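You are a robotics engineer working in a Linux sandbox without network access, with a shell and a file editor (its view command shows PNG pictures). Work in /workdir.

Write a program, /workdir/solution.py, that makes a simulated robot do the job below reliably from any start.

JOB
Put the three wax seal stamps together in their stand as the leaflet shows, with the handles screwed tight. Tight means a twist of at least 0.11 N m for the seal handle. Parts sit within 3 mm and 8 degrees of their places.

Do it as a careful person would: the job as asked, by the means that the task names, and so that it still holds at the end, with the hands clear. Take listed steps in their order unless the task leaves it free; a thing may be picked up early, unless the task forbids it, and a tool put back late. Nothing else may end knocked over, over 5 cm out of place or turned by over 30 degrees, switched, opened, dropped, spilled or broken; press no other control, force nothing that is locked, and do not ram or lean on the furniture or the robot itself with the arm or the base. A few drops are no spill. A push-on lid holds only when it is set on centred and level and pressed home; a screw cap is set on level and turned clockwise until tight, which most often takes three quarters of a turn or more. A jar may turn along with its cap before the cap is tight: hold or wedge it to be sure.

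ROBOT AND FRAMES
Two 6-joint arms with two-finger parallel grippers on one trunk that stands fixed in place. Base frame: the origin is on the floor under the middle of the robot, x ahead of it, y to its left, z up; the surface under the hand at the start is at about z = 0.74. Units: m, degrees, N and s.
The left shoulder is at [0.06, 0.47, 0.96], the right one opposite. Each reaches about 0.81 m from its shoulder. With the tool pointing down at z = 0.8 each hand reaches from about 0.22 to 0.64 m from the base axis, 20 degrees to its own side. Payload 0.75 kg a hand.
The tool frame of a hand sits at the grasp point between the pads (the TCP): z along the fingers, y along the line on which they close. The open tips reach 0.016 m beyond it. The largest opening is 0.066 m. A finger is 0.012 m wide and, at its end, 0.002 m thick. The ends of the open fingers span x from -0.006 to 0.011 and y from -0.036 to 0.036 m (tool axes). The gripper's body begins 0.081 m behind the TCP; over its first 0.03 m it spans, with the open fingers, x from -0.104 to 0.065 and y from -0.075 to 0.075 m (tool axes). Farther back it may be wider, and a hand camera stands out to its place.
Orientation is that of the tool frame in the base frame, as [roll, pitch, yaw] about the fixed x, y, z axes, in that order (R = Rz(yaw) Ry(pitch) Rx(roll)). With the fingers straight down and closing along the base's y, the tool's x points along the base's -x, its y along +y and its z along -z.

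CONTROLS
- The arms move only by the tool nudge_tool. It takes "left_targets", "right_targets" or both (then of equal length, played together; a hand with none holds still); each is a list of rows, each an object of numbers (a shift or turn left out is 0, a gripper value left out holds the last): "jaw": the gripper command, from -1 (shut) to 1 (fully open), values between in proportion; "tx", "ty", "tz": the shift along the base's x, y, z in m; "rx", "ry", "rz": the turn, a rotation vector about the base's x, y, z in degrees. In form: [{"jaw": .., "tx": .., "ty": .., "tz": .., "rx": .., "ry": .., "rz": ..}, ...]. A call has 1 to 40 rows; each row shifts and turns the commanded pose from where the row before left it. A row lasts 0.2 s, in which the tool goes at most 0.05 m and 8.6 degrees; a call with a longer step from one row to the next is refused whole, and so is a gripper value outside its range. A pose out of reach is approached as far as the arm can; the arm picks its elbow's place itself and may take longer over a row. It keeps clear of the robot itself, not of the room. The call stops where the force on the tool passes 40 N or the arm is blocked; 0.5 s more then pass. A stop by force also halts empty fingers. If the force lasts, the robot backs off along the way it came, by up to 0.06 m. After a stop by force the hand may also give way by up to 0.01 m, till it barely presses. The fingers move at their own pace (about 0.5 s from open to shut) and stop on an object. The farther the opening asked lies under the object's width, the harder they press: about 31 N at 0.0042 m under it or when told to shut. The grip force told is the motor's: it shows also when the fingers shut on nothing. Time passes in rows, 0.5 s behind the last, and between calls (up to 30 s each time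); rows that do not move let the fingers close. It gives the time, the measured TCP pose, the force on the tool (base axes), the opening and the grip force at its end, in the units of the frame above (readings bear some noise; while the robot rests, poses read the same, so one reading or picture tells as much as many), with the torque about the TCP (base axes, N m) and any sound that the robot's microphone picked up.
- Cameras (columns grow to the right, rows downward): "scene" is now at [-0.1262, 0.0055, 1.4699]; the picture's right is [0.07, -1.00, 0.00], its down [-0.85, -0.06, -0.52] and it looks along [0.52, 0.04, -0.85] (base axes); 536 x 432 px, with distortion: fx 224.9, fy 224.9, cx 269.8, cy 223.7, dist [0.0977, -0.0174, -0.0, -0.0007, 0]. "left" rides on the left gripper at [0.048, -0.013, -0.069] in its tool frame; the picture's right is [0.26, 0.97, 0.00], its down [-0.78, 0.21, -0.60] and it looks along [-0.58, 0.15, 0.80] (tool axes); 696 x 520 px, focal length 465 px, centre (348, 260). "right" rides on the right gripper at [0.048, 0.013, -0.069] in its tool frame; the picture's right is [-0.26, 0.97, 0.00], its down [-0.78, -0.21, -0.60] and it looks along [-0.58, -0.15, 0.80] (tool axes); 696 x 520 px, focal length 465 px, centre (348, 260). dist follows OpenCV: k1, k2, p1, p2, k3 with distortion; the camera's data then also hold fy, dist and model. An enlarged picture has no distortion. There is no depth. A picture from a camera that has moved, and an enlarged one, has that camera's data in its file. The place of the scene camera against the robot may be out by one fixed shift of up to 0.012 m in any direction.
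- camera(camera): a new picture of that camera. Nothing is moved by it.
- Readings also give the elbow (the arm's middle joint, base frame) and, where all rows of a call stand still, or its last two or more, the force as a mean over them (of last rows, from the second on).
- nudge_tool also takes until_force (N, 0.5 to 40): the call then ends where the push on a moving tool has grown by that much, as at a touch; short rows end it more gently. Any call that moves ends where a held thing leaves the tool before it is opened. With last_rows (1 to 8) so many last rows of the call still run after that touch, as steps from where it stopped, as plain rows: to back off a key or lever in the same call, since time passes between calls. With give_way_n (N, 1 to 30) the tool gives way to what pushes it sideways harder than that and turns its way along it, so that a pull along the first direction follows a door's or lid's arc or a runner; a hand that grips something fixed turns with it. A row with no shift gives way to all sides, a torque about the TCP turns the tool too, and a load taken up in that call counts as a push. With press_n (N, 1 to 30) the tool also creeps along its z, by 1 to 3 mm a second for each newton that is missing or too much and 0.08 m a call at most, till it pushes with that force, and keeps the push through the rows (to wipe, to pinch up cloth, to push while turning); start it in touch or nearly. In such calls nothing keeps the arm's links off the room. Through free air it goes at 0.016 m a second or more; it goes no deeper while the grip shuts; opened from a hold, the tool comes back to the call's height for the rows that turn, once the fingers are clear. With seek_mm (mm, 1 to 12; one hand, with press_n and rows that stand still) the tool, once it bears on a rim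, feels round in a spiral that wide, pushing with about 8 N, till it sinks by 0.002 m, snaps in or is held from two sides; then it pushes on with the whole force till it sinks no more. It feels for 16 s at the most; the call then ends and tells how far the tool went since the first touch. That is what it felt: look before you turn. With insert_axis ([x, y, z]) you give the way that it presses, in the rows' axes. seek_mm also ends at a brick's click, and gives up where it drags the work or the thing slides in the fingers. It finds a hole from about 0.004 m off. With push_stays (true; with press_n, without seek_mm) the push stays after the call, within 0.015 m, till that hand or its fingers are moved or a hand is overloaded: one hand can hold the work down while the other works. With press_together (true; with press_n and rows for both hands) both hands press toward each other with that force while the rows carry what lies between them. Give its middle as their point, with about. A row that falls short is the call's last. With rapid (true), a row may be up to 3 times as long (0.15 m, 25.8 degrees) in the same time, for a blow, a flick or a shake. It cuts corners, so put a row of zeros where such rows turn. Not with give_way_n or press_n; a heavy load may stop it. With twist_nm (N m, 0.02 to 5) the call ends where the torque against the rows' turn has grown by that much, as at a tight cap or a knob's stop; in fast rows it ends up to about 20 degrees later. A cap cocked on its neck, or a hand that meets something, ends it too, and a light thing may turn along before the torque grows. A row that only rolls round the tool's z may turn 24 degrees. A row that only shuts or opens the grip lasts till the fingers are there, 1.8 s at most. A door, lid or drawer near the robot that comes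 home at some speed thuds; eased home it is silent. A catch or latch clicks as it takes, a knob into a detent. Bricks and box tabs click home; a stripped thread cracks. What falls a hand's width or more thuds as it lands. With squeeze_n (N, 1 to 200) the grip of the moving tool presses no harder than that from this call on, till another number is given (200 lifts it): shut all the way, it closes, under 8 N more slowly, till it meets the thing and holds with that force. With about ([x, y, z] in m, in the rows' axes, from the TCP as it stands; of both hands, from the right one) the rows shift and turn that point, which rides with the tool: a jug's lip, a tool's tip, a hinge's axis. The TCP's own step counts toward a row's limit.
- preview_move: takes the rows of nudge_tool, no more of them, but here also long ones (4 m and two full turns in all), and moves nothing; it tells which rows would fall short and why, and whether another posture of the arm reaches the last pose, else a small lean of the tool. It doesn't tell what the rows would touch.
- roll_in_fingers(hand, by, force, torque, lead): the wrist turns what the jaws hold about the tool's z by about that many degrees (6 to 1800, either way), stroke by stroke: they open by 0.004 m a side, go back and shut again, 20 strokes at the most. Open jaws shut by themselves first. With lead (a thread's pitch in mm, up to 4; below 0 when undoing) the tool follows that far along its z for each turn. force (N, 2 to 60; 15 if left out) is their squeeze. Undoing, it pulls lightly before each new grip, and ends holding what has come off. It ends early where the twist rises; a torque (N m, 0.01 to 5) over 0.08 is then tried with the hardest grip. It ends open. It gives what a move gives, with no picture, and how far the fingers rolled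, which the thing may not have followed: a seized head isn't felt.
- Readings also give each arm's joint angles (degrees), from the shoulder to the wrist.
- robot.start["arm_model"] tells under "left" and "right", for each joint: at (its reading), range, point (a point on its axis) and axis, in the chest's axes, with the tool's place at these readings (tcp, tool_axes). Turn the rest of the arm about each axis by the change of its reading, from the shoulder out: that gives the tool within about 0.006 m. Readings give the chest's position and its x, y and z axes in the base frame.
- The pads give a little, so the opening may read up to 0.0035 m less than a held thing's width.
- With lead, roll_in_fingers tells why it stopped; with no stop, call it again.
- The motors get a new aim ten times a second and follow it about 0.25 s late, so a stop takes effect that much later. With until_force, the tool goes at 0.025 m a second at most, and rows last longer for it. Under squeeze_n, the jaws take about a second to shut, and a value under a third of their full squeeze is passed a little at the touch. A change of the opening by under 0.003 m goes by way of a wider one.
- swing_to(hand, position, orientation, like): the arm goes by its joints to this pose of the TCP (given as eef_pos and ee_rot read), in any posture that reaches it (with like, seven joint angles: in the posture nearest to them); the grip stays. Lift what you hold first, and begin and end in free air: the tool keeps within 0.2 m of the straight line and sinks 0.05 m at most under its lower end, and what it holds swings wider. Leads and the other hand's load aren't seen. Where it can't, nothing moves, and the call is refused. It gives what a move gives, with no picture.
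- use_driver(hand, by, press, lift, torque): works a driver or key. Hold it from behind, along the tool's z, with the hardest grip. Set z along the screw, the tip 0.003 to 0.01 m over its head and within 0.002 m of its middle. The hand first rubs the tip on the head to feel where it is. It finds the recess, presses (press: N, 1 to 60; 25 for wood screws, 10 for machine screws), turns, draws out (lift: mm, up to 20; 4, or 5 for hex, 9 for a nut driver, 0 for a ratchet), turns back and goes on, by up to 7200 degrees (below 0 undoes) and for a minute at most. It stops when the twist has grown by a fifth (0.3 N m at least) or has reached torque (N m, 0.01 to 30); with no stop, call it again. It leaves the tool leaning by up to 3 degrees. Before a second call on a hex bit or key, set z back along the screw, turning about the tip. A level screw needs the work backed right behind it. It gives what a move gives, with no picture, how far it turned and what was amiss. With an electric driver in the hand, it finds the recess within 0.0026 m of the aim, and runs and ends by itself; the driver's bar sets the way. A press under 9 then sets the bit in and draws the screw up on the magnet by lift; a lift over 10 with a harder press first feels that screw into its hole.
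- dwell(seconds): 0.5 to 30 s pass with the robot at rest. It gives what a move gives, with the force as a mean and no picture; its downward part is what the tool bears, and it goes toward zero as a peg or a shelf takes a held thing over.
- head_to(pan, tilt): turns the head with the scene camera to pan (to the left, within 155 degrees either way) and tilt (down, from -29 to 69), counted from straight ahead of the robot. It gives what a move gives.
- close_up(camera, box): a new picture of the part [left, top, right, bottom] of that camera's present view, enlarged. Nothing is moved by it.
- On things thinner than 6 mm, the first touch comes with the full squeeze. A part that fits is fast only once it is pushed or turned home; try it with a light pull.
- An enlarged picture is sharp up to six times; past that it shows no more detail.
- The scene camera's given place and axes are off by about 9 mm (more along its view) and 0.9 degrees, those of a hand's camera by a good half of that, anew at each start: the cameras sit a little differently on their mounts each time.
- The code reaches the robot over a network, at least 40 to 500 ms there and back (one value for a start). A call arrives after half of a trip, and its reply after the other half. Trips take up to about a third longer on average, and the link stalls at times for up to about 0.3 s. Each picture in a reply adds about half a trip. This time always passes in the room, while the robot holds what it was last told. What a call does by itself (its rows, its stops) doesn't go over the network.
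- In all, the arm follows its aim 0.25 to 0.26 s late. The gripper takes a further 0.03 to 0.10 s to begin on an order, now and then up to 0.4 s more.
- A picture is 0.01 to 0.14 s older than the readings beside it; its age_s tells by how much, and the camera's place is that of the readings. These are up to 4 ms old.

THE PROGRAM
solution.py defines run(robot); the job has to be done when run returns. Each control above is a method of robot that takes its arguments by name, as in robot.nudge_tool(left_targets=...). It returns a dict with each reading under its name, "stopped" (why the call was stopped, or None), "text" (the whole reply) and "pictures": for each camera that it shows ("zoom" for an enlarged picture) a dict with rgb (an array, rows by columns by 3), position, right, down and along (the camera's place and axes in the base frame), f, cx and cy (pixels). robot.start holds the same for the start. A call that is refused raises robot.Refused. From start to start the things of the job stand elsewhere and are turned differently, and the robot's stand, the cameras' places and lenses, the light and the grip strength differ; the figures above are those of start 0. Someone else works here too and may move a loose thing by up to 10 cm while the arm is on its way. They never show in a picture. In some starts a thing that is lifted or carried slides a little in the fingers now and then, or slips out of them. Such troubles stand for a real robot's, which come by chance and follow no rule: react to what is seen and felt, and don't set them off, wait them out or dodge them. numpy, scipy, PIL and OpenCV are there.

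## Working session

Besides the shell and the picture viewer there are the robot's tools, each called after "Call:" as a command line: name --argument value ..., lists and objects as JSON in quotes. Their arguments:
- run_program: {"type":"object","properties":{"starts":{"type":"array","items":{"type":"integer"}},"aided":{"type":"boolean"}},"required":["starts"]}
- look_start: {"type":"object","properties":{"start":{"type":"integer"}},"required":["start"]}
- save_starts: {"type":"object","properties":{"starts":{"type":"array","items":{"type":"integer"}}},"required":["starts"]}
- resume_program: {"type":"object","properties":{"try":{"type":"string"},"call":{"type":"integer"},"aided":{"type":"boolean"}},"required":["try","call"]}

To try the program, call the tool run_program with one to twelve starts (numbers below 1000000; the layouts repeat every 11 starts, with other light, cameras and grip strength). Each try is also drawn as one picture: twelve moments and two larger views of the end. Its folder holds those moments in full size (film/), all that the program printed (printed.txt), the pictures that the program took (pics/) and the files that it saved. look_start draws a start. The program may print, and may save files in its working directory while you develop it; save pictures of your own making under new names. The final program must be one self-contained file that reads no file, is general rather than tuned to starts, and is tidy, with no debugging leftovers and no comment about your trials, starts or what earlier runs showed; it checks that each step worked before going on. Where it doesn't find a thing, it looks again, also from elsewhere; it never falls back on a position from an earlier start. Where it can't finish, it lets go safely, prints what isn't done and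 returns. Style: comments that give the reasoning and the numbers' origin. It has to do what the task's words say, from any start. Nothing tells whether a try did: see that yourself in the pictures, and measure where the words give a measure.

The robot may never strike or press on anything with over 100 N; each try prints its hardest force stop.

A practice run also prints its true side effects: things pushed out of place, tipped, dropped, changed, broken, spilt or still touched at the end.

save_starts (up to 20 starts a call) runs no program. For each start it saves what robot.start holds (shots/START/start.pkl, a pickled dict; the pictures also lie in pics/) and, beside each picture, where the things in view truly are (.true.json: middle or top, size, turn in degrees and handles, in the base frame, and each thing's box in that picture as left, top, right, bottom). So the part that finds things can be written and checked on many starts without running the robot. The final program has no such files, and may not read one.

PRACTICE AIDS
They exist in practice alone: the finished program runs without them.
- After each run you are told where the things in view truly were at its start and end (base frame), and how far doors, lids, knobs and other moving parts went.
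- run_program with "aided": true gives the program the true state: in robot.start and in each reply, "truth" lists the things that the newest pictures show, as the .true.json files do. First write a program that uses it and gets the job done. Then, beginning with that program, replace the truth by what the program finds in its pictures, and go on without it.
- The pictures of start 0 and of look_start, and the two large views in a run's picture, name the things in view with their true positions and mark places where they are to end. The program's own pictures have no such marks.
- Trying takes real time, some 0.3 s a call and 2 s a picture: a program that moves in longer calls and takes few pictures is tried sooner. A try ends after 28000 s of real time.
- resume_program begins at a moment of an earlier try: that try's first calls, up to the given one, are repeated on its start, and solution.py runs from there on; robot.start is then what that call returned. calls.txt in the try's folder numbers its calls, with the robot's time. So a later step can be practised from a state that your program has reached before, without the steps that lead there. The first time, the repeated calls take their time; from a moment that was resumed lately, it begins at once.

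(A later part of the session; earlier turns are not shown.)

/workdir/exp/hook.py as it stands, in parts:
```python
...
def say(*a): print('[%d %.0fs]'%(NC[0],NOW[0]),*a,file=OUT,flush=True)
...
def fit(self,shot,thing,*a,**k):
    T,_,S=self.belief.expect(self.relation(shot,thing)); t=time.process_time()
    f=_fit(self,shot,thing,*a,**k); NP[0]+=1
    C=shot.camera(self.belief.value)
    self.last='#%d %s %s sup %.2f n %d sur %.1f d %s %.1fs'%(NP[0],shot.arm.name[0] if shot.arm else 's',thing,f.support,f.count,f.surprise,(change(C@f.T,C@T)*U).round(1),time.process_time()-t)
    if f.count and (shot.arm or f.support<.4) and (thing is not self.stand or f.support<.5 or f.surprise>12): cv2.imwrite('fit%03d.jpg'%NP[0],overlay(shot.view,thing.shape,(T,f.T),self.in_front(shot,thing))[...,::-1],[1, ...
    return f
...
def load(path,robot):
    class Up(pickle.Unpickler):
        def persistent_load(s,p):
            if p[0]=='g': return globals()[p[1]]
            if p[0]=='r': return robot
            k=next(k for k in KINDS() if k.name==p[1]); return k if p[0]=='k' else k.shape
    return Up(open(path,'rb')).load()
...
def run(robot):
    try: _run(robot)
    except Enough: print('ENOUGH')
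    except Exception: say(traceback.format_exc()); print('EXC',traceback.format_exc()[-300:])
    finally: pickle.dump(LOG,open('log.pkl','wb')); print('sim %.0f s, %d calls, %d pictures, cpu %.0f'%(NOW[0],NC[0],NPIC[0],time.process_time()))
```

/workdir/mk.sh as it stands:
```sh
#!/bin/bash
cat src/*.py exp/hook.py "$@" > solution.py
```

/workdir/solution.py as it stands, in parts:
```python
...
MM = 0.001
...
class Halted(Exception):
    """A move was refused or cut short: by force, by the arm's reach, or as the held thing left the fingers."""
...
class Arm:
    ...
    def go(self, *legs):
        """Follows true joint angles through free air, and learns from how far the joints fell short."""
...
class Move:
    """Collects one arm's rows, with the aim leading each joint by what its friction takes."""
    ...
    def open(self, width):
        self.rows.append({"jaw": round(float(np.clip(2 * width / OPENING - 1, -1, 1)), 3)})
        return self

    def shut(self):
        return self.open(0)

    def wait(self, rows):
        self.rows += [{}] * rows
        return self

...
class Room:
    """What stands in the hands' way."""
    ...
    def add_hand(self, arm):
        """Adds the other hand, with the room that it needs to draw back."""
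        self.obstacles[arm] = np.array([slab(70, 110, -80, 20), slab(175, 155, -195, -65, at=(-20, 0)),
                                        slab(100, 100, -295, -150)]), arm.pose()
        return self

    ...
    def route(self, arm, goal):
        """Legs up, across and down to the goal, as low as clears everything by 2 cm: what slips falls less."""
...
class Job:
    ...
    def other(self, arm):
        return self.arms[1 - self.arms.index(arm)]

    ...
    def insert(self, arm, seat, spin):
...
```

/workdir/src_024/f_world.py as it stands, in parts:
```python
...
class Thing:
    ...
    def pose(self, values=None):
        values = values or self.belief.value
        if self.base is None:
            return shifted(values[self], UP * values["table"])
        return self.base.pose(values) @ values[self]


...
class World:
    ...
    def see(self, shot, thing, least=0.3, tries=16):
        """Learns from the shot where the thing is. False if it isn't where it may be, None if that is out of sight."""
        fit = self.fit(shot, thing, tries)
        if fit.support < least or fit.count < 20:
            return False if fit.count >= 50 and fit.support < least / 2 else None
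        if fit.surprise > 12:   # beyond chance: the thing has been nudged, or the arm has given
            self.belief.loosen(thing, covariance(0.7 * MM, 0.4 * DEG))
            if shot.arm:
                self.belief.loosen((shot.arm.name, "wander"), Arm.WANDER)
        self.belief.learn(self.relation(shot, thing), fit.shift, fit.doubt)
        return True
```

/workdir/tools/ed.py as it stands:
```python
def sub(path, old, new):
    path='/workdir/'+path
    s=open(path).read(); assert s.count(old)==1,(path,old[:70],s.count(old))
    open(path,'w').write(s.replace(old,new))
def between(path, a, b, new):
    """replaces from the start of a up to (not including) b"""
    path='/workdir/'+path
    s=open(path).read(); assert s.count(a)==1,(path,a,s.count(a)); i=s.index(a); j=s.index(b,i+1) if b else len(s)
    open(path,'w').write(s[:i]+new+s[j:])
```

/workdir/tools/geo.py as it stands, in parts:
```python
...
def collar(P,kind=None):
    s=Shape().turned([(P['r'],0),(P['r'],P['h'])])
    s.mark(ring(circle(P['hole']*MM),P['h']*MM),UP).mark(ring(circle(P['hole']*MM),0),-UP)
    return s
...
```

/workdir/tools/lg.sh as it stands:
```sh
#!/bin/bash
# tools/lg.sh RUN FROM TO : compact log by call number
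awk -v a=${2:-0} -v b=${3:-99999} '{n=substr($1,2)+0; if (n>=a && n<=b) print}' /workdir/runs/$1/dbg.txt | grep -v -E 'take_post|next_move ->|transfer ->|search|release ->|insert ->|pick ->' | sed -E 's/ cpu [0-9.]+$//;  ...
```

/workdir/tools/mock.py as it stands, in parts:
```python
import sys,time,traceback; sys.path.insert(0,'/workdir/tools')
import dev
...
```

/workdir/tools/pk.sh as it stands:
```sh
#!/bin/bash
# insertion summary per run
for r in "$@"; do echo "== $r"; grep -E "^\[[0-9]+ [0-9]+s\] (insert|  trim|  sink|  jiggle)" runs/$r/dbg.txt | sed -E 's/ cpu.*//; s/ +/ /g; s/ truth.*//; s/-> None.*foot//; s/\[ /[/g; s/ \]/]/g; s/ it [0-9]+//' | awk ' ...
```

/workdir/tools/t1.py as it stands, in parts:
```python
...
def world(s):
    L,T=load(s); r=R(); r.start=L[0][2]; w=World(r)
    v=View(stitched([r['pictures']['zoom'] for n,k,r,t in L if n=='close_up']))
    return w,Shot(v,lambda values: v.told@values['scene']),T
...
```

View /workdir/runs/025_start8/film.png

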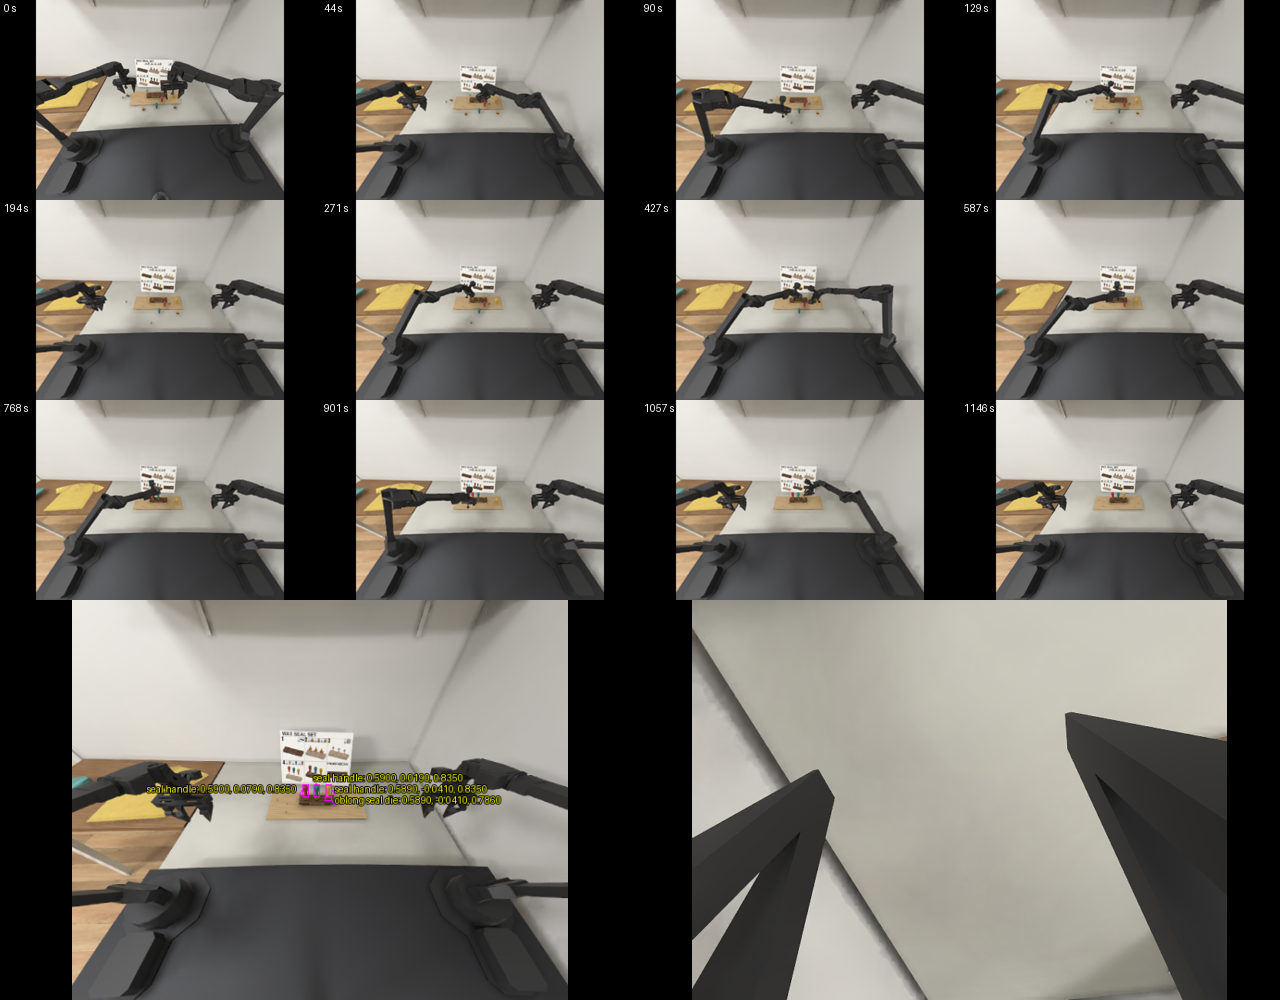

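```bash
cd /workdir && for r in 024_start3 024_start9 025_start8 025_start10; do echo $r; grep -E "see True .*collar" runs/$r/dbg.txt | grep -oE "tilt [0-9]+/[0-9A-Za-z.]+" | sed -E 's/tilt [0-9]+\///' | uniq -c | tr '\n' ' '; echo; done
echo; for r in runs/024_start* runs/025_start*; do grep -E "see (True|False|None)" $r/dbg.txt; done | awk '{v=$4; cam=$6; k=$7; if($8=="die"||$8=="handle")k=$8; for(i=7;i<12;i++) if($i=="sup"){s=$(i+1); n=$(i+3); su=$(i+5)}; key=(cam=="s"?"scene":"hand")" "k; c[key" "v]++; if(v=="True"){ if(s<0.45)lo[key]++; if(su>12)hi[key]++; if(su>30)vh[key]++}} END{for(x in c)print x,c[x]; for(x in lo)print "lowsup",x,lo[x]; for(x in hi)print "surprise>12",x,hi[x],vh[x]+0}' | sort
```

```text
024_start3
      1 0       1 90       2 0       1 90       1 0       1 90       5 0       1 1       2 0       1 90       1 0       1 1       4 0       2 90       1 12       6 0       1 1      14 0       1 1       1 0 
024_start9
      2 0       1 90       2 0       1 90       4 0       2 1       4 0       3 1       2 0       2 90       1 89       3 90       1 24       3 0       3 1       5 0       1 1       9 0 
025_start8
      2 0       3 90       1 89       1 90       4 0       2 1       4 0       1 1       2 0       1 1       1 0       2 90       1 23       3 0       3 1       6 0       1 1       2 0       1 2       2 0       1 1       4 0       1 1       1 0 
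025_start10
      2 0       2 90       3 0       3 1       7 0       4 1       1 0       2 90       1 24       3 0       1 1       2 0       1 1      20 0 

hand board True 32
hand collar False 1
hand collar None 207
hand collar True 347
hand die False 1
hand die None 216
hand die True 464
hand handle None 27
hand handle True 423
hand stand None 50
hand stand True 634
lowsup hand collar 12
lowsup hand die 6
lowsup hand handle 1
lowsup scene collar 2
lowsup scene die 2
scene board True 8
scene collar True 29
scene die True 27
scene handle True 54
scene leaflet True 8
scene stand True 18
surprise>12 hand board 1 0
surprise>12 hand collar 7 4
surprise>12 hand die 12 0
surprise>12 hand handle 3 0
surprise>12 hand stand 8 0
```

```bash
cd /workdir && for r in runs/024_start* runs/025_start*; do grep -E "is_filled ->" $r/dbg.txt | sed -E 's/ +/ /g; s/ cpu.*//; s/\[ /[/g' | awk -v r=$r '{gsub(/[\[\]]/,""); v=$5; n=NF; x=$(n-5); y=$(n-4); z=$(n-3); a=$(n-2); b=$(n-1); k=$(n-7); d=sqrt(x*x+y*y); t=sqrt(a*a+b*b); if(v!="True"||d>1.2||t>2.5||(k!="handle"&&(z>1||z<-1))||(k=="handle"&&z>5.8)) print r,$1,v,k,"xy",d,"z",z,"tilt",t}'; done; echo; grep -hE "is_filled" runs/02[45]_start*/dbg.txt | wc -l; for r in runs/024_start* runs/025_start*; do awk '/\] inspect/{f=1} f&&/is_filled/{print; f=0}' $r/dbg.txt | sed -E 's/ +/ /g; s/ cpu.*//; s/\[ /[/g' | awk '{gsub(/[\[\]]/,""); printf "%s:%s ", $6, $(NF-3)}'; echo; done
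```

```text
189
oblong:-0. teal:-4.9 red:-4.7 yellow:-4.6 
teal:-3.6 red:-4.7 yellow:-4.6 
square:-0.1 teal:-4.8 red:-4.7 yellow:-4.9 
teal:-4.9 red:-5. yellow:-4.6 
teal:-4.8 red:-4.1 yellow:-4.7 
teal:-5. red:-4.7 yellow:-4.8 
teal:-4.7 red:-4.7 yellow:-4.3 
teal:-4.9 red:-4.8 yellow:-4.5 
```

```bash
cd /workdir && tools/lg.sh 024_start2 400 432 | cut -c1-170 | tail -32; grep -E "see True .*collar" runs/02[45]_start*/dbg.txt | awk '{for(i=7;i<14;i++) if($i=="sur" && $(i+1)>20) print}' | sed -E 's/ +/ /g' | cut -c1-220
```

```text
[402 716s] stroke 1245 [0.2] open 0.17 False ([0.539, 0.019, 0.836], 77.0)
[405 725s] stroke 1335 [0.15] open 0.20 False ([0.539, 0.019, 0.835], -13.0)
[408 734s] stroke 1425 [0.17] open 0.18 False ([0.539, 0.019, 0.835], -102.0)
[412 743s] #208 l stand s0.76 n 79 sur 0.7 d [0.3 -0.2 0.3 0.1 0.1 -0.] 
[412 743s] see None #209 l hex die s0.00 n 0 sur 0.0 d [0 0 0 0 0 0.] 
[412 743s] see None #210 l collar s0.00 n 0 sur 0.0 d [0 0 0 0 0 0.] 
[412 743s] #211 l teal handle s0.65 n 212 sur 0.4 d [-0.3 -0.1 -0.8 0 0.8 0.6] err [-0.7 -0.7 -0.6] tilt 1/0 yaw 0/-153.0
[412 743s] is_filled -> True teal handle off [0 0 -4.5 0 0.1 0.]
[412 743s] stroke 1515 [0.39] open -0.12 False ([0.54, 0.019, 0.835], -153.0)
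[415 752s] stroke 1605 [0.33] open 0.03 False ([0.54, 0.019, 0.835], -155.0)
[418 761s] stroke 1695 [0.32] open -0.13 True ([0.54, 0.019, 0.835], -156.0)
[420 765s] withdraw -> None l [502.9 17.1 897.4] az0 l39 bend45 w35.3 F[15 -22 -3.] M[-0.25 0.03 -0.14] 
[420 765s] inspect seat teal handle
[423 769s] #212 l stand s0.73 n 843 sur 0.7 d [0.4 -0.5 0.1 0 0.2 -0.] 
[423 769s] #213 l hex die s0.47 n 140 sur 2.0 d [0.1 0.2 -0.2 -0.3 -0.2 -4.3] err [-0.6 -0.8 -0.9] yaw -4/145.0
[423 769s] #214 l collar s0.64 n 73 sur 39.2 d [-1.3 -1 -1.9 -0.4 0.8 -0.5] err [1.1 -1.2 0.4] yaw -4/88.0
[423 769s] #215 l teal handle s0.66 n 244 sur 0.5 d [-0.5 0.5 1.1 0 0.2 0.4] err [-0.7 -0.6 0.3] yaw -4/-156.0
[423 769s] is_filled -> True teal handle off [0 0 -3.6 0 0 0.1]
[423 769s] inspect -> None 
[423 769s] screw -> None 
[423 769s] transfer plan red handle [0.417, -0.059, 0.748] t89 direct False hold 16 0.0
[427 786s] #216 r red handle s0.76 n 163 sur 2.7 d [-4.9 -0.7 2.6 -1.1 0.9 -0.5] err [-1.5 -1.4 -1.] tilt 89/87 yaw -109/83.0
[427 786s] see None #217 r stand s0.00 n 0 sur 0.0 d [0 0 0 0 0 0.] 
[429 789s] #218 r red handle s0.59 n 266 sur 0.6 d [-0.3 0 -0.1 -1.9 0.3 0.] err [-1.7 -1.3 -0.7] tilt 88/87 yaw -111/83.0
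[430 791s] reach_for -> True r [356.2 -65.6 763.7] az-173 l-15 bend79 w43.7 F[8 13 -6.] M[-0.31 0.1 -0.08] 
runs/024_start2/dbg.txt:[360 594s] see True #194 l collar sup 0.67 n 38 sur 127.0 d [ 2.9 1. 3. -0.4 0.3 0.1] 0.1s err [ 0.8 -0.6 0.6] tilt 0/0 yaw 0/89.0
runs/024_start2/dbg.txt:[423 769s] see True #214 l collar sup 0.64 n 73 sur 39.2 d [-1.3 -1. -1.9 -0.4 0.8 -0.5] 0.1s err [ 1.1 -1.2 0.4] tilt 0/0 yaw -4/88.0
runs/024_start2/dbg.txt:[489 928s] see True #255 l collar sup 0.56 n 43 sur 39.3 d [2.1 0.3 1.5 0. 0.1 0. ] 0.1s err [ 0.1 -0.1 -0.3] tilt 0/0 yaw -1/48.0
runs/025_start0/dbg.txt:[351 785s] see True #203 l collar sup 0.68 n 41 sur 48.4 d [ 1.5 1.5 1.5 -0.2 0.1 0. ] 0.1s err [-8.2 3.5 -1. ] tilt 0/0 yaw -1/-78.0
```

```bash
cd /workdir && ls runs | tr '\n' ' '; echo; grep -hE "STOP|TEXT" runs/020_*/dbg.txt runs/024_*/dbg.txt 2>/dev/null | cut -c1-220 | sort | uniq | head -20; grep -E "RAISED" runs/024_*/dbg.txt | cut -c1-160; for r in runs/024_start* runs/025_start*; do grep -E "see True" $r/dbg.txt | awk -v r=$r '{for(i=7;i<14;i++) if($i=="sur" && $(i+1)>12) print r,$0}'; done | sed -E 's/ +/ /g; s/runs\///; s/see True //; s/ tilt.*//' | cut -c1-150
```

```text
002_start1 003_start0 004_start0 005_start0 005_start6 006_start17 006_start7 007_start12 007_start7 007_start9 008_start12 008_start7 008_start9 009_start1 009_start6 010_start1 011_start1 012_start1 013_start1 014_start1 015_start1 016_start1 017_start22 017_start23 017_start24 017_start25 017_start26 017_start27 018_start28 018_start29 018_start30 018_start31 018_start32 019_start24 019_start28 020_start1 020_start2 020_start6 020_start9 021_start1 021_start6 022_start1 023_start1 024_start1 024_start2 024_start3 024_start9 025_start0 025_start10 025_start4 025_start8 
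[48 82s] STOP stopped in row 9 (right hand): the held thing left the tool; the commanded pose is now the measured one
[711 1062s] STOP stopped in row 1 (left hand): the held thing left the tool; the commanded pose is now the measured one
[870 1382s] STOP stopped in row 6 (right hand): the arm was blocked (upper arm on something outside); the commanded pose is now the measured one
runs/024_start1/dbg.txt:[195 334s]   reach_for RAISED the collar isn't where it was
runs/024_start1/dbg.txt:[195 334s]   pick RAISED the collar isn't where it was
runs/024_start1/dbg.txt:[195 334s]   transfer RAISED the collar isn't where it was
runs/024_start3/dbg.txt:[35 73s]   reach_for RAISED the square die isn't where it was
runs/024_start3/dbg.txt:[35 73s]   pick RAISED the square die isn't where it was
runs/024_start3/dbg.txt:[35 73s]   transfer RAISED the square die isn't where it was
024_start1 [39 78s] #24 l stand sup 0.51 n 406 sur 17.6 d [-0.3 0.2 1.4 -0.4 -1.5 0. ] 0.3s 
024_start1 [88 159s] #48 r oblong die sup 0.64 n 306 sur 13.8 d [ 0.2 -0.1 1.4 0. 0.7 0.3] 0.1s err [-6.1 1.6 -2.6]
024_start1 [140 236s] #74 r hexagonal die sup 0.59 n 282 sur 13.5 d [-0.3 -1.3 1.3 -1.1 -0.8 -0.2] 0.1s err [-4.7 2.8 -1.2]
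024_start2 [96 162s] #48 r stand sup 0.57 n 190 sur 22.3 d [-0.5 -0.9 0.6 -0.8 -0.9 -0.8] 0.2s 
024_start2 [217 320s] #104 r hexagonal die sup 0.58 n 298 sur 26.6 d [0.7 0. 1.9 0.8 0.5 0.2] 0.2s err [ 1.3 -1.5 -2.1]
024_start2 [252 382s] #123 r square die sup 0.52 n 251 sur 12.1 d [-0.5 0.6 -0.5 0.5 -0.4 0.4] 0.1s err [ 0.4 -2.2 -0.7]
024_start2 [360 594s] #194 l collar sup 0.67 n 38 sur 127.0 d [ 2.9 1. 3. -0.4 0.3 0.1] 0.1s err [ 0.8 -0.6 0.6]
024_start2 [360 594s] #195 l teal handle sup 0.64 n 239 sur 16.7 d [-2.1 -0.3 -2. -0.1 0.9 0.4] 0.1s err [-1.2 -0.8 -1.3]
024_start2 [423 769s] #214 l collar sup 0.64 n 73 sur 39.2 d [-1.3 -1. -1.9 -0.4 0.8 -0.5] 0.1s err [ 1.1 -1.2 0.4]
024_start2 [489 928s] #255 l collar sup 0.56 n 43 sur 39.3 d [2.1 0.3 1.5 0. 0.1 0. ] 0.1s err [ 0.1 -0.1 -0.3]
024_start3 [19 31s] #13 l stand sup 0.77 n 509 sur 12.6 d [15.8 -1.7 -7.4 0.1 2.9 -0. ] 0.6s 
024_start3 [49 99s] #34 r red handle sup 0.72 n 155 sur 26.1 d [-3.3 -0.1 7.3 -1. 5.3 -1.6] 0.1s err [-2.3 -1.9 -0.1]
024_start3 [223 426s] #115 r square die sup 0.57 n 242 sur 13.4 d [-0. 0.8 -0.1 -0.2 -1.2 0. ] 0.1s err [ 2.3 -3.9 -1.8]
024_start9 [17 22s] #14 l board sup 0.68 n 337 sur 16.4 d [ 1.7 0. -2.9 0.1 -0.8 0. ] 0.2s 
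024_start9 [40 69s] #27 l stand sup 0.60 n 591 sur 17.3 d [-0.3 0.7 0.7 0. -1.5 0. ] 0.3s 
024_start9 [130 223s] #68 l stand sup 0.65 n 437 sur 15.5 d [-0.4 1.2 -0.2 0.1 -1.2 0.1] 0.2s 
025_start0 [156 306s] #72 l stand sup 0.54 n 203 sur 21.0 d [-0.3 0.3 0.4 -0.7 -2.1 -0.3] 0.3s 
025_start0 [191 374s] #95 l oblong die sup 0.57 n 261 sur 25.4 d [ 0.4 -0.5 -0.2 0.2 -2.9 -0.6] 0.2s err [-7.7 3.5 -3.7]
025_start0 [351 785s] #203 l collar sup 0.68 n 41 sur 48.4 d [ 1.5 1.5 1.5 -0.2 0.1 0. ] 0.1s err [-8.2 3.5 -1. ]
025_start0 [389 940s] #219 l collar sup 0.67 n 70 sur 20.0 d [-0.5 -0.4 -1.5 1. -0.3 0.1] 0.1s err [-9. 3.3 -1.3]
025_start0 [405 977s] #234 l yellow handle sup 0.59 n 219 sur 21.6 d [-1. -0.5 -1.5 -0.5 -0.2 0.1] 0.1s err [-9.4 2.5 -0.7]
025_start10 [152 256s] #79 l square die sup 0.55 n 247 sur 29.9 d [-0.5 -1. -0.1 0.1 -1.6 -0.7] 0.2s err [ 3.6 4.7 -0.4]
025_start10 [186 330s] #93 r stand sup 0.68 n 332 sur 22.5 d [-0.1 -0.2 0. -0.4 -1.7 -0.2] 0.3s 
025_start4 [37 66s] #23 l square die sup 0.60 n 361 sur 13.7 d [ 0.9 -0.5 -1.6 0.9 2. -0.2] 0.2s err [ 5.3 1.3 -1.6]
025_start4 [108 201s] #52 l hexagonal die sup 0.52 n 242 sur 14.5 d [ 4.2 -4. -1.9 1.2 1.4 -0.2] 0.2s err [ 6.1 0.9 -1.3]
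025_start4 [186 338s] #97 l oblong die sup 0.55 n 264 sur 16.4 d [ 0.3 -0.4 -0.2 0.1 -2.2 -0.5] 0.2s err [ 5.9 1.3 -0.4]
025_start8 [153 277s] #73 l stand sup 0.54 n 290 sur 14.8 d [-0.1 0.7 0.9 0.4 -1.1 0.6] 0.4s 
025_start8 [195 345s] #99 l oblong die sup 0.57 n 256 sur 21.9 d [-0. -1. -0.4 -0.4 -1.6 0.1] 0.2s err [ 2.4 -8.2 -0.1]
025_start8 [246 430s] #128 r collar sup 0.72 n 53 sur 15.7 d [ 0.2 0.1 1.2 -0.1 0.1 -0.1] 0.1s err [ 2.6 -7.5 -0.5]
025_start8 [256 439s] #137 r collar sup 0.73 n 53 sur 13.8 d [-0.1 0.2 1.3 -0.1 0.1 -0.1] 0.1s err [ 3. -7.4 -1.2]
025_start8 [267 451s] #139 r hexagonal die sup 0.54 n 244 sur 19.5 d [ 0.1 0.2 0.3 -2. -1.3 -0.2] 0.2s err [ 3.8 -8.9 -0.6]
```

```bash
cd /workdir && cat > /tmp/e2.py <<'E'
import sys; sys.path.insert(0,'/workdir/tools')
from ed import *
sub('src/f_world.py','''        if fit.support < least or fit.count < 20:
            return''','''        # A few edges far from where they should be are another thing's: a handle's foot looks like a collar.
        if fit.support < least or fit.count < (100 if fit.surprise > 25 else 20):
            return''')
sub('exp/hook.py','CAP=4','CAP=10')
E
python3 /tmp/e2.py; cat > exp/x_slip.py <<'E'

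# ---- injected drops
RNG=[None]; LEFT=[3]; PSLIP=.3
_travel=Job.travel
def travel(self,arm,goal):
    if RNG[0] is None: RNG[0]=np.random.default_rng(int(abs(np.sum(self.world.link.robot.start['left_joint angles']))*10))
    if arm.load and LEFT[0] and RNG[0].random()<PSLIP:
        LEFT[0]-=1; arm.parked=False
        way=np.vstack(Room(self.world).add_hand(self.other(arm)).route(arm,goal)); n=int(RNG[0].choice([0,len(way),RNG[0].integers(len(way)),RNG[0].integers(len(way))]))
        if n: arm.go(way[:n])
        say('INJECT drop of',arm.load,'at',arm.load.pose()[:3,3].round(3),n,len(way))
        Move(arm).open(arm.width+8*MM).wait(3).run(); Move(arm).shut().run()
        arm.synced=False; raise Halted('injected: the held thing left the tool')
    return _travel(self,arm,goal)
Job.travel=travel
E
./mk.sh exp/x_slip.py && python3 -c "import ast;ast.parse(open('solution.py').read())"
```

```text
(no output)
```

Call:
run_program --starts '[5,6,7,11]' --aided true

```text
start 5: the program ran to its end; ended at 1217 s after 612 calls; force stops 0; side effects: none; picture: runs/026_start5/film.png
truly, at the start (base frame, m): square seal die middle [0.612, -0.237, 0.77], turned -47.0 degrees; seal collar middle [0.628, -0.099, 0.746], turned 137.0 degrees; hexagonal seal die middle [0.51, 0.369, 0.761], turned -175.0 degrees; seal collar middle [0.596, 0.319, 0.746], turned 15.0 degrees; oblong seal die middle [0.337, 0.117, 0.761], turned -145.0 degrees; seal collar middle [0.604, -0.191, 0.755], turned 53.0 degrees; seal handle middle [0.457, 0.028, 0.785], turned 5.0 degrees; seal handle middle [0.523, 0.27, 0.785], turned 101.0 degrees; seal handle middle [0.445, -0.281, 0.753], turned -1.0 degrees; seal project board middle [0.515, 0.02, 0.748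], turned -90.0 degrees; seal stand middle [0.54, 0.02, 0.76], turned -90.0 degrees
truly, at the end (base frame, m): square seal die middle [0.54, 0.08, 0.786], turned -3.0 degrees; seal collar middle [0.54, 0.08, 0.792], turned -140.0 degrees; hexagonal seal die middle [0.54, 0.02, 0.786], turned -155.0 degrees; oblong seal die middle [0.54, -0.04, 0.786], turned -92.0 degrees; seal handle middle [0.54, 0.08, 0.835], turned 11.0 degrees; seal handle middle [0.54, 0.02, 0.835], turned 49.0 degrees; seal handle middle [0.54, -0.04, 0.835], turned -178.0 degrees
Trouble: injected: the held thing left the tool.
Trouble: injected: the held thing left the tool.
Trouble: injected: the held thing left the tool.
All three stamps stand assembled and tight.
sim 1215 s, 612 calls, 187 pictures, cpu 121

start 6: the program ran to its end; ended at 1373 s after 623 calls; force stops 0; side effects: none; picture: runs/026_start6/film.png
truly, at the start (base frame, m): square seal die middle [0.516, 0.219, 0.77], turned 88.0 degrees; seal collar middle [0.532, -0.129, 0.755], turned -12.0 degrees; hexagonal seal die middle [0.356, -0.123, 0.761], turned -100.0 degrees; seal collar middle [0.571, 0.212, 0.755], turned 135.0 degrees; oblong seal die middle [0.369, -0.011, 0.761], turned 115.0 degrees; seal collar middle [0.384, -0.196, 0.746], turned 180.0 degrees; seal handle middle [0.561, -0.234, 0.785], turned 24.0 degrees; seal handle middle [0.337, 0.158, 0.776], turned -169.0 degrees; seal handle middle [0.47, 0.109, 0.785], turned -163.0 degrees; seal project board middle [0.515, 0.02, 0.748], turned -90.0 degrees; seal stand middle [0.54, 0.02, 0.76], turned -90.0 degrees
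truly, at the end (base frame, m): square seal die middle [0.54, 0.079, 0.786], turned 87.0 degrees; hexagonal seal die middle [0.54, 0.019, 0.786], turned -94.0 degrees; oblong seal die middle [0.539, -0.041, 0.786], turned 88.0 degrees; seal handle middle [0.54, 0.079, 0.835], turned -77.0 degrees; seal handle middle [0.54, 0.019, 0.835], turned -91.0 degrees; seal handle middle [0.539, -0.041, 0.835], turned -142.0 degrees
Trouble: stopped in row 6 (right hand): the held thing left the tool; the commanded pose is now the measured one.
Trouble: injected: the held thing left the tool.
Trouble: injected: the held thing left the tool.
Trouble: injected: the held thing left the tool.
All three stamps stand assembled and tight.
sim 1370 s, 623 calls, 176 pictures, cpu 129

start 7: the program ran to its end; ended at 1311 s after 507 calls; force stops 0; side effects: none; picture: runs/026_start7/film.png
truly, at the start (base frame, m): square seal die middle [0.652, 0.246, 0.761], turned -9.0 degrees; seal collar middle [0.584, 0.215, 0.755], turned -1.0 degrees; hexagonal seal die middle [0.413, 0.273, 0.761], turned 66.0 degrees; seal collar middle [0.343, 0.131, 0.746], turned 43.0 degrees; oblong seal die middle [0.539, 0.211, 0.77], turned 12.0 degrees; seal collar middle [0.417, -0.053, 0.755], turned -97.0 degrees; seal handle middle [0.593, -0.246, 0.785], turned -30.0 degrees; seal handle middle [0.345, -0.007, 0.776], turned -125.0 degrees; seal handle middle [0.371, -0.184, 0.776], turned -176.0 degrees; seal project board middle [0.515, -0.03, 0.748], turned -90.0 degrees; seal stand middle [0.54, -0.03, 0.76], turned -90.0 degrees
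truly, at the end (base frame, m): square seal die middle [0.54, 0.031, 0.786], turned -3.0 degrees; hexagonal seal die middle [0.54, -0.029, 0.786], turned -35.0 degrees; oblong seal die middle [0.54, -0.089, 0.786], turned -92.0 degrees; seal handle middle [0.54, 0.031, 0.835], turned 19.0 degrees; seal handle middle [0.54, -0.029, 0.835], turned -95.0 degrees; seal handle middle [0.54, -0.089, 0.835], turned -149.0 degrees
Trouble: the square die isn't where it was.
Trouble: injected: the held thing left the tool.
All three stamps stand assembled and tight.
sim 1306 s, 507 calls, 135 pictures, cpu 100

start 11: the program ran to its end; ended at 1543 s after 656 calls; force stops 0; side effects: none; picture: runs/026_start11/film.png
truly, at the start (base frame, m): square seal die middle [0.457, -0.084, 0.77], turned -126.0 degrees; seal collar middle [0.597, -0.006, 0.755], turned 13.0 degrees; hexagonal seal die middle [0.267, 0.261, 0.761], turned 69.0 degrees; seal collar middle [0.351, 0.055, 0.746], turned -98.0 degrees; oblong seal die middle [0.505, 0.195, 0.77], turned 31.0 degrees; seal collar middle [0.481, -0.233, 0.755], turned -68.0 degrees; seal handle middle [0.526, -0.244, 0.785], turned -120.0 degrees; seal handle middle [0.578, 0.224, 0.785], turned 124.0 degrees; seal handle middle [0.307, -0.098, 0.776], turned -71.0 degrees; seal project board middle [0.515, 0.02, 0.748], turned -90.0 degrees; seal stand middle [0.54, 0.02, 0.76], turned -90.0 degrees
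truly, at the end (base frame, m): square seal die middle [0.541, 0.081, 0.786], turned -3.0 degrees; hexagonal seal die middle [0.54, 0.021, 0.786], turned -95.0 degrees; seal collar middle [0.541, 0.081, 0.792], turned -78.0 degrees; oblong seal die middle [0.54, -0.039, 0.786], turned 88.0 degrees; seal handle middle [0.541, 0.081, 0.835], turned -50.0 degrees; seal handle middle [0.54, 0.021, 0.835], turned 171.0 degrees; seal handle middle [0.54, -0.039, 0.835], turned -117.0 degrees
Trouble: injected: the held thing left the tool.
Trouble: injected: the held thing left the tool.
Trouble: stopped in row 8 (left hand): the held thing left the tool; the commanded pose is now the measured one.
Trouble: injected: the held thing left the tool.
All three stamps stand assembled and tight.
sim 1539 s, 656 calls, 176 pictures, cpu 123
```

```bash
cd /workdir; for s in 5 6 7 11; do echo "== $s"; grep -E "INJECT|STOP|TEXT|REACH|\] transfer|\] lay_down|\] set_down|\] search|RAISED" runs/026_start$s/dbg.txt | grep -vE "  (transfer|pick) RAISED" | sed -E 's/ +/ /g; s/transfer plan //; s/ hold 16 0.0//; s/direct //' | cut -c1-140; done; tools/pk.sh 026_start{5,6,7,11} | grep -E "\|.*\||J|=="
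```

```text
== 5
[39 59s] search
[39 59s] square die [0.613, -0.233, 0.749] t0 True
[49 79s] INJECT drop of square die at [0.31 0. 0.75] 14 14
[57 95s] set_down right .
[79 107s] search
[79 107s] square die [0.313, 0.001, 0.74] t0 True
[110 160s] collar [0.628, -0.097, 0.741] t0 False
[120 186s] INJECT drop of collar at [ 0.31 -0. 0.76] 17 17
[142 197s] search
[142 197s] oblong die [0.338, 0.119, 0.74] t0 True
[172 256s] hexagonal die [0.511, 0.373, 0.74] t0 True
[206 313s] collar [0.312, 0.001, 0.738] t0 True
[236 363s] collar [0.605, -0.187, 0.747] t0 True
[267 418s] collar [0.596, 0.323, 0.738] t0 True
[276 438s] INJECT drop of collar at [0.59 0.32 0.76] 0 13
[302 460s] search
[302 460s] collar [0.592, 0.323, 0.738] t0 True
[333 520s] teal handle [0.524, 0.274, 0.747] t0 True
[414 741s] red handle [0.458, 0.031, 0.747] t0 True
[484 943s] yellow handle [0.446, -0.243, 0.744] t83 False
[496 972s] set_down right .
[501 979s] yellow handle [0.311, 0.162, 0.738] t0 True
== 6
[32 59s] search
[32 59s] square die [0.509, 0.221, 0.75] t0 True
[61 110s] oblong die [0.364, -0.007, 0.741] t0 True
[89 166s] hexagonal die [0.348, -0.121, 0.741] t0 True
[117 220s] collar [0.563, 0.214, 0.75] t0 True
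[144 269s] collar [0.376, -0.194, 0.741] t0 True
[170 324s] collar [0.523, -0.127, 0.75] t0 True
[178 339s] STOP stopped in row 6 (right hand): the held thing left the tool; the commanded pose is now the measured one
[194 357s] search
[194 357s] collar [0.518, -0.129, 0.75] t0 True
[219 414s] teal handle [0.329, 0.16, 0.741] t0 True
[325 669s] red handle [0.552, -0.232, 0.751] t0 True
[336 692s] set_down right .
[341 700s] red handle [0.311, 0.002, 0.741] t0 True
[351 724s] INJECT drop of red handle at [0.47 0.05 0.83] 9 13
[370 746s] search
[370 746s] red handle [0.464, 0.052, 0.759] t84 False
[380 778s] INJECT drop of red handle at [ 0.34 -0.1 0.79] 18 27
[399 802s] search
[399 802s] red handle [0.292, -0.121, 0.748] t84 False
[409 829s] set_down right .
[414 837s] red handle [0.312, 0.162, 0.742] t0 True
[489 1063s] yellow handle [0.484, 0.116, 0.762] t87 False
[498 1085s] set_down left .
[503 1093s] yellow handle [0.311, 0.156, 0.742] t0 True
[511 1113s] INJECT drop of yellow handle at [0.31 0.16 0.77] 0 15
[530 1137s] search
[530 1137s] yellow handle [0.311, 0.158, 0.742] t0 True
== 7
[32 66s] search
[32 66s] square die [0.649, 0.248, 0.74] t0 True
[35 74s] reach_for RAISED the square die isn't where it was
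[46 81s] search
[46 81s] square die [0.727, 0.265, 0.74] t0 True
[73 146s] oblong die [0.538, 0.212, 0.748] t0 True
[102 208s] hexagonal die [0.412, 0.275, 0.739] t0 True
[134 274s] collar [0.416, -0.051, 0.747] t0 True
[142 293s] INJECT drop of collar at [0.51 0.01 0.83] 7 10
[161 318s] search
[161 318s] collar [0.506, 0.01, 0.769] t0 True
[184 379s] collar [0.341, 0.133, 0.738] t0 True
[215 448s] collar [0.582, 0.218, 0.746] t0 True
[243 511s] teal handle [0.344, -0.006, 0.737] t0 True
[323 756s] red handle [0.593, -0.242, 0.746] t0 True
[411 1044s] yellow handle [0.371, -0.182, 0.737] t0 True
== 11
[32 65s] search
[32 65s] square die [0.448, -0.081, 0.749] t0 True
[40 84s] INJECT drop of square die at [0.51 0.03 0.79] 5 8
[55 96s] search
[55 96s] square die [0.509, 0.03, 0.771] t0 True
[64 123s] INJECT drop of square die at [0.52 0.06 0.79] 1 3
[79 134s] search
[79 134s] square die [0.519, 0.055, 0.77] t0 True
[110 203s] oblong die [0.496, 0.198, 0.747] t0 True
[144 271s] hexagonal die [0.259, 0.265, 0.738] t0 True
[153 290s] STOP stopped in row 8 (left hand): the held thing left the tool; the commanded pose is now the measured one
[166 300s] search
[166 300s] hexagonal die [0.287, 0.265, 0.747] t89 False
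[176 330s] set_down left .
[181 339s] hexagonal die [0.316, 0.161, 0.738] t0 True
[211 406s] collar [0.343, 0.057, 0.738] t0 True
[244 476s] collar [0.473, -0.23, 0.747] t0 True
[276 542s] collar [0.589, -0.002, 0.747] t0 True hold 7 5.0
[309 610s] teal handle [0.57, 0.228, 0.747] t0 True
[319 632s] INJECT drop of teal handle at [0.53 0.03 0.82] 18 18
[341 670s] search
[341 670s] teal handle [0.596, 0.087, 0.755] t94 False
[351 701s] set_down left .
[356 709s] teal handle [0.31, 0.22, 0.756] t93 False
[367 738s] set_down left .
[372 747s] teal handle [0.312, 0.022, 0.738] t0 True
[446 976s] red handle [0.518, -0.24, 0.748] t0 True
[458 1006s] set_down right .
[463 1014s] red handle [0.316, 0.026, 0.738] t0 True
[554 1272s] yellow handle [0.299, -0.095, 0.738] t0 True
== 026_start5
[511 right yellow handle: |  [0.14 2.18 0.77] |  [-1.02 0.93 -2.2]
== 026_start6
[71 right oblong die: |  [0.07 -0.9 -1.91] J  [1.37 -0.84 -8.24]
[231 left teal handle: |  [-0.25 1.69 -0.9] |  [0.26 1.56 -0.29] |  [0.96 0.24 -2.88]
[541 right yellow handle: |  [0.1 0.11 -0.4] |  [-0.22 -0.89 -3.17]
== 026_start7
[84 left oblong die: |  [-0.62 0.27 -2.56] J  [-1.01 0.39 -6.97]
[112 left hexagonal die: |  [-0.72 -0.6 -1.55] J  [-1.65 -0.21 -5.84]
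[421 right yellow handle: |  [-0.35 1. -0.03] |  [-1.88 -0.22 -2.19]
== 026_start11
[121 left oblong die: |  [-0.92 1.37 -1.96] J  [-1.02 1.27 -7.26]
[473 left red handle: |  [0.95 0.78 -0.58] |  [-0.72 0.02 -3.55]
[566 right yellow handle: |  [0.54 1.23 0.37] |  [-0.06 1.73 -2.54]
```

```bash
cd /workdir; cat src/*.py > /tmp/all.py; awk 'length>120{print FILENAME":"FNR": "length}' src/*.py; python3 - <<'E'
import ast,re,collections
s=open('/tmp/all.py').read(); t=ast.parse(s)
defs=set(); 
for n in ast.walk(t):
    if isinstance(n,(ast.FunctionDef,ast.ClassDef)): defs.add(n.name)
    if isinstance(n,ast.Attribute) and isinstance(n.ctx,ast.Store): defs.add(n.attr)
    if isinstance(n,ast.Name) and isinstance(n.ctx,ast.Store): defs.add(n.id)
    if isinstance(n,ast.arg): defs.add(n.arg)
used=collections.Counter()
for n in ast.walk(t):
    if isinstance(n,ast.Attribute) and isinstance(n.ctx,ast.Load): used[n.attr]+=1
    if isinstance(n,ast.Name) and isinstance(n.ctx,ast.Load): used[n.id]+=1
print(sorted(d for d in defs if not used[d]))
# unused locals / args per function
for f in ast.walk(t):
    if isinstance(f,ast.FunctionDef):
        st={n.id for n in ast.walk(f) if isinstance(n,ast.Name) and isinstance(n.ctx,ast.Store)}|{a.arg for a in f.args.args}
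        ld={n.id for n in ast.walk(f) if isinstance(n,ast.Name) and isinstance(n.ctx,ast.Load)}
        u=st-ld-{'_','self'}
        if u: print(f.name,u)
E
python3 -m pyflakes /tmp/all.py 2>&1 | head -5; wc /tmp/all.py
```

```text
src/b_view.py:42: 122
src/b_view.py:96: 121
src/b_view.py:154: 121
src/c_things.py:41: 126
src/c_things.py:57: 122
src/g_find.py:73: 126
src/g_find.py:161: 122
src/h_plan.py:33: 127
src/h_plan.py:87: 128
src/h_plan.py:131: 121
src/h_plan.py:213: 125
src/h_plan.py:255: 121
src/h_plan.py:270: 125
src/h_plan.py:290: 122
src/i_job.py:38: 126
src/i_job.py:118: 125
src/i_job.py:174: 123
src/i_job.py:191: 121
src/i_job.py:273: 130
['_', '__getitem__', '__init__', '__str__', 'sampled']
slide {'points'}
python3.13: No module named pyflakes
  2126  13703 108869 /tmp/all.py
```

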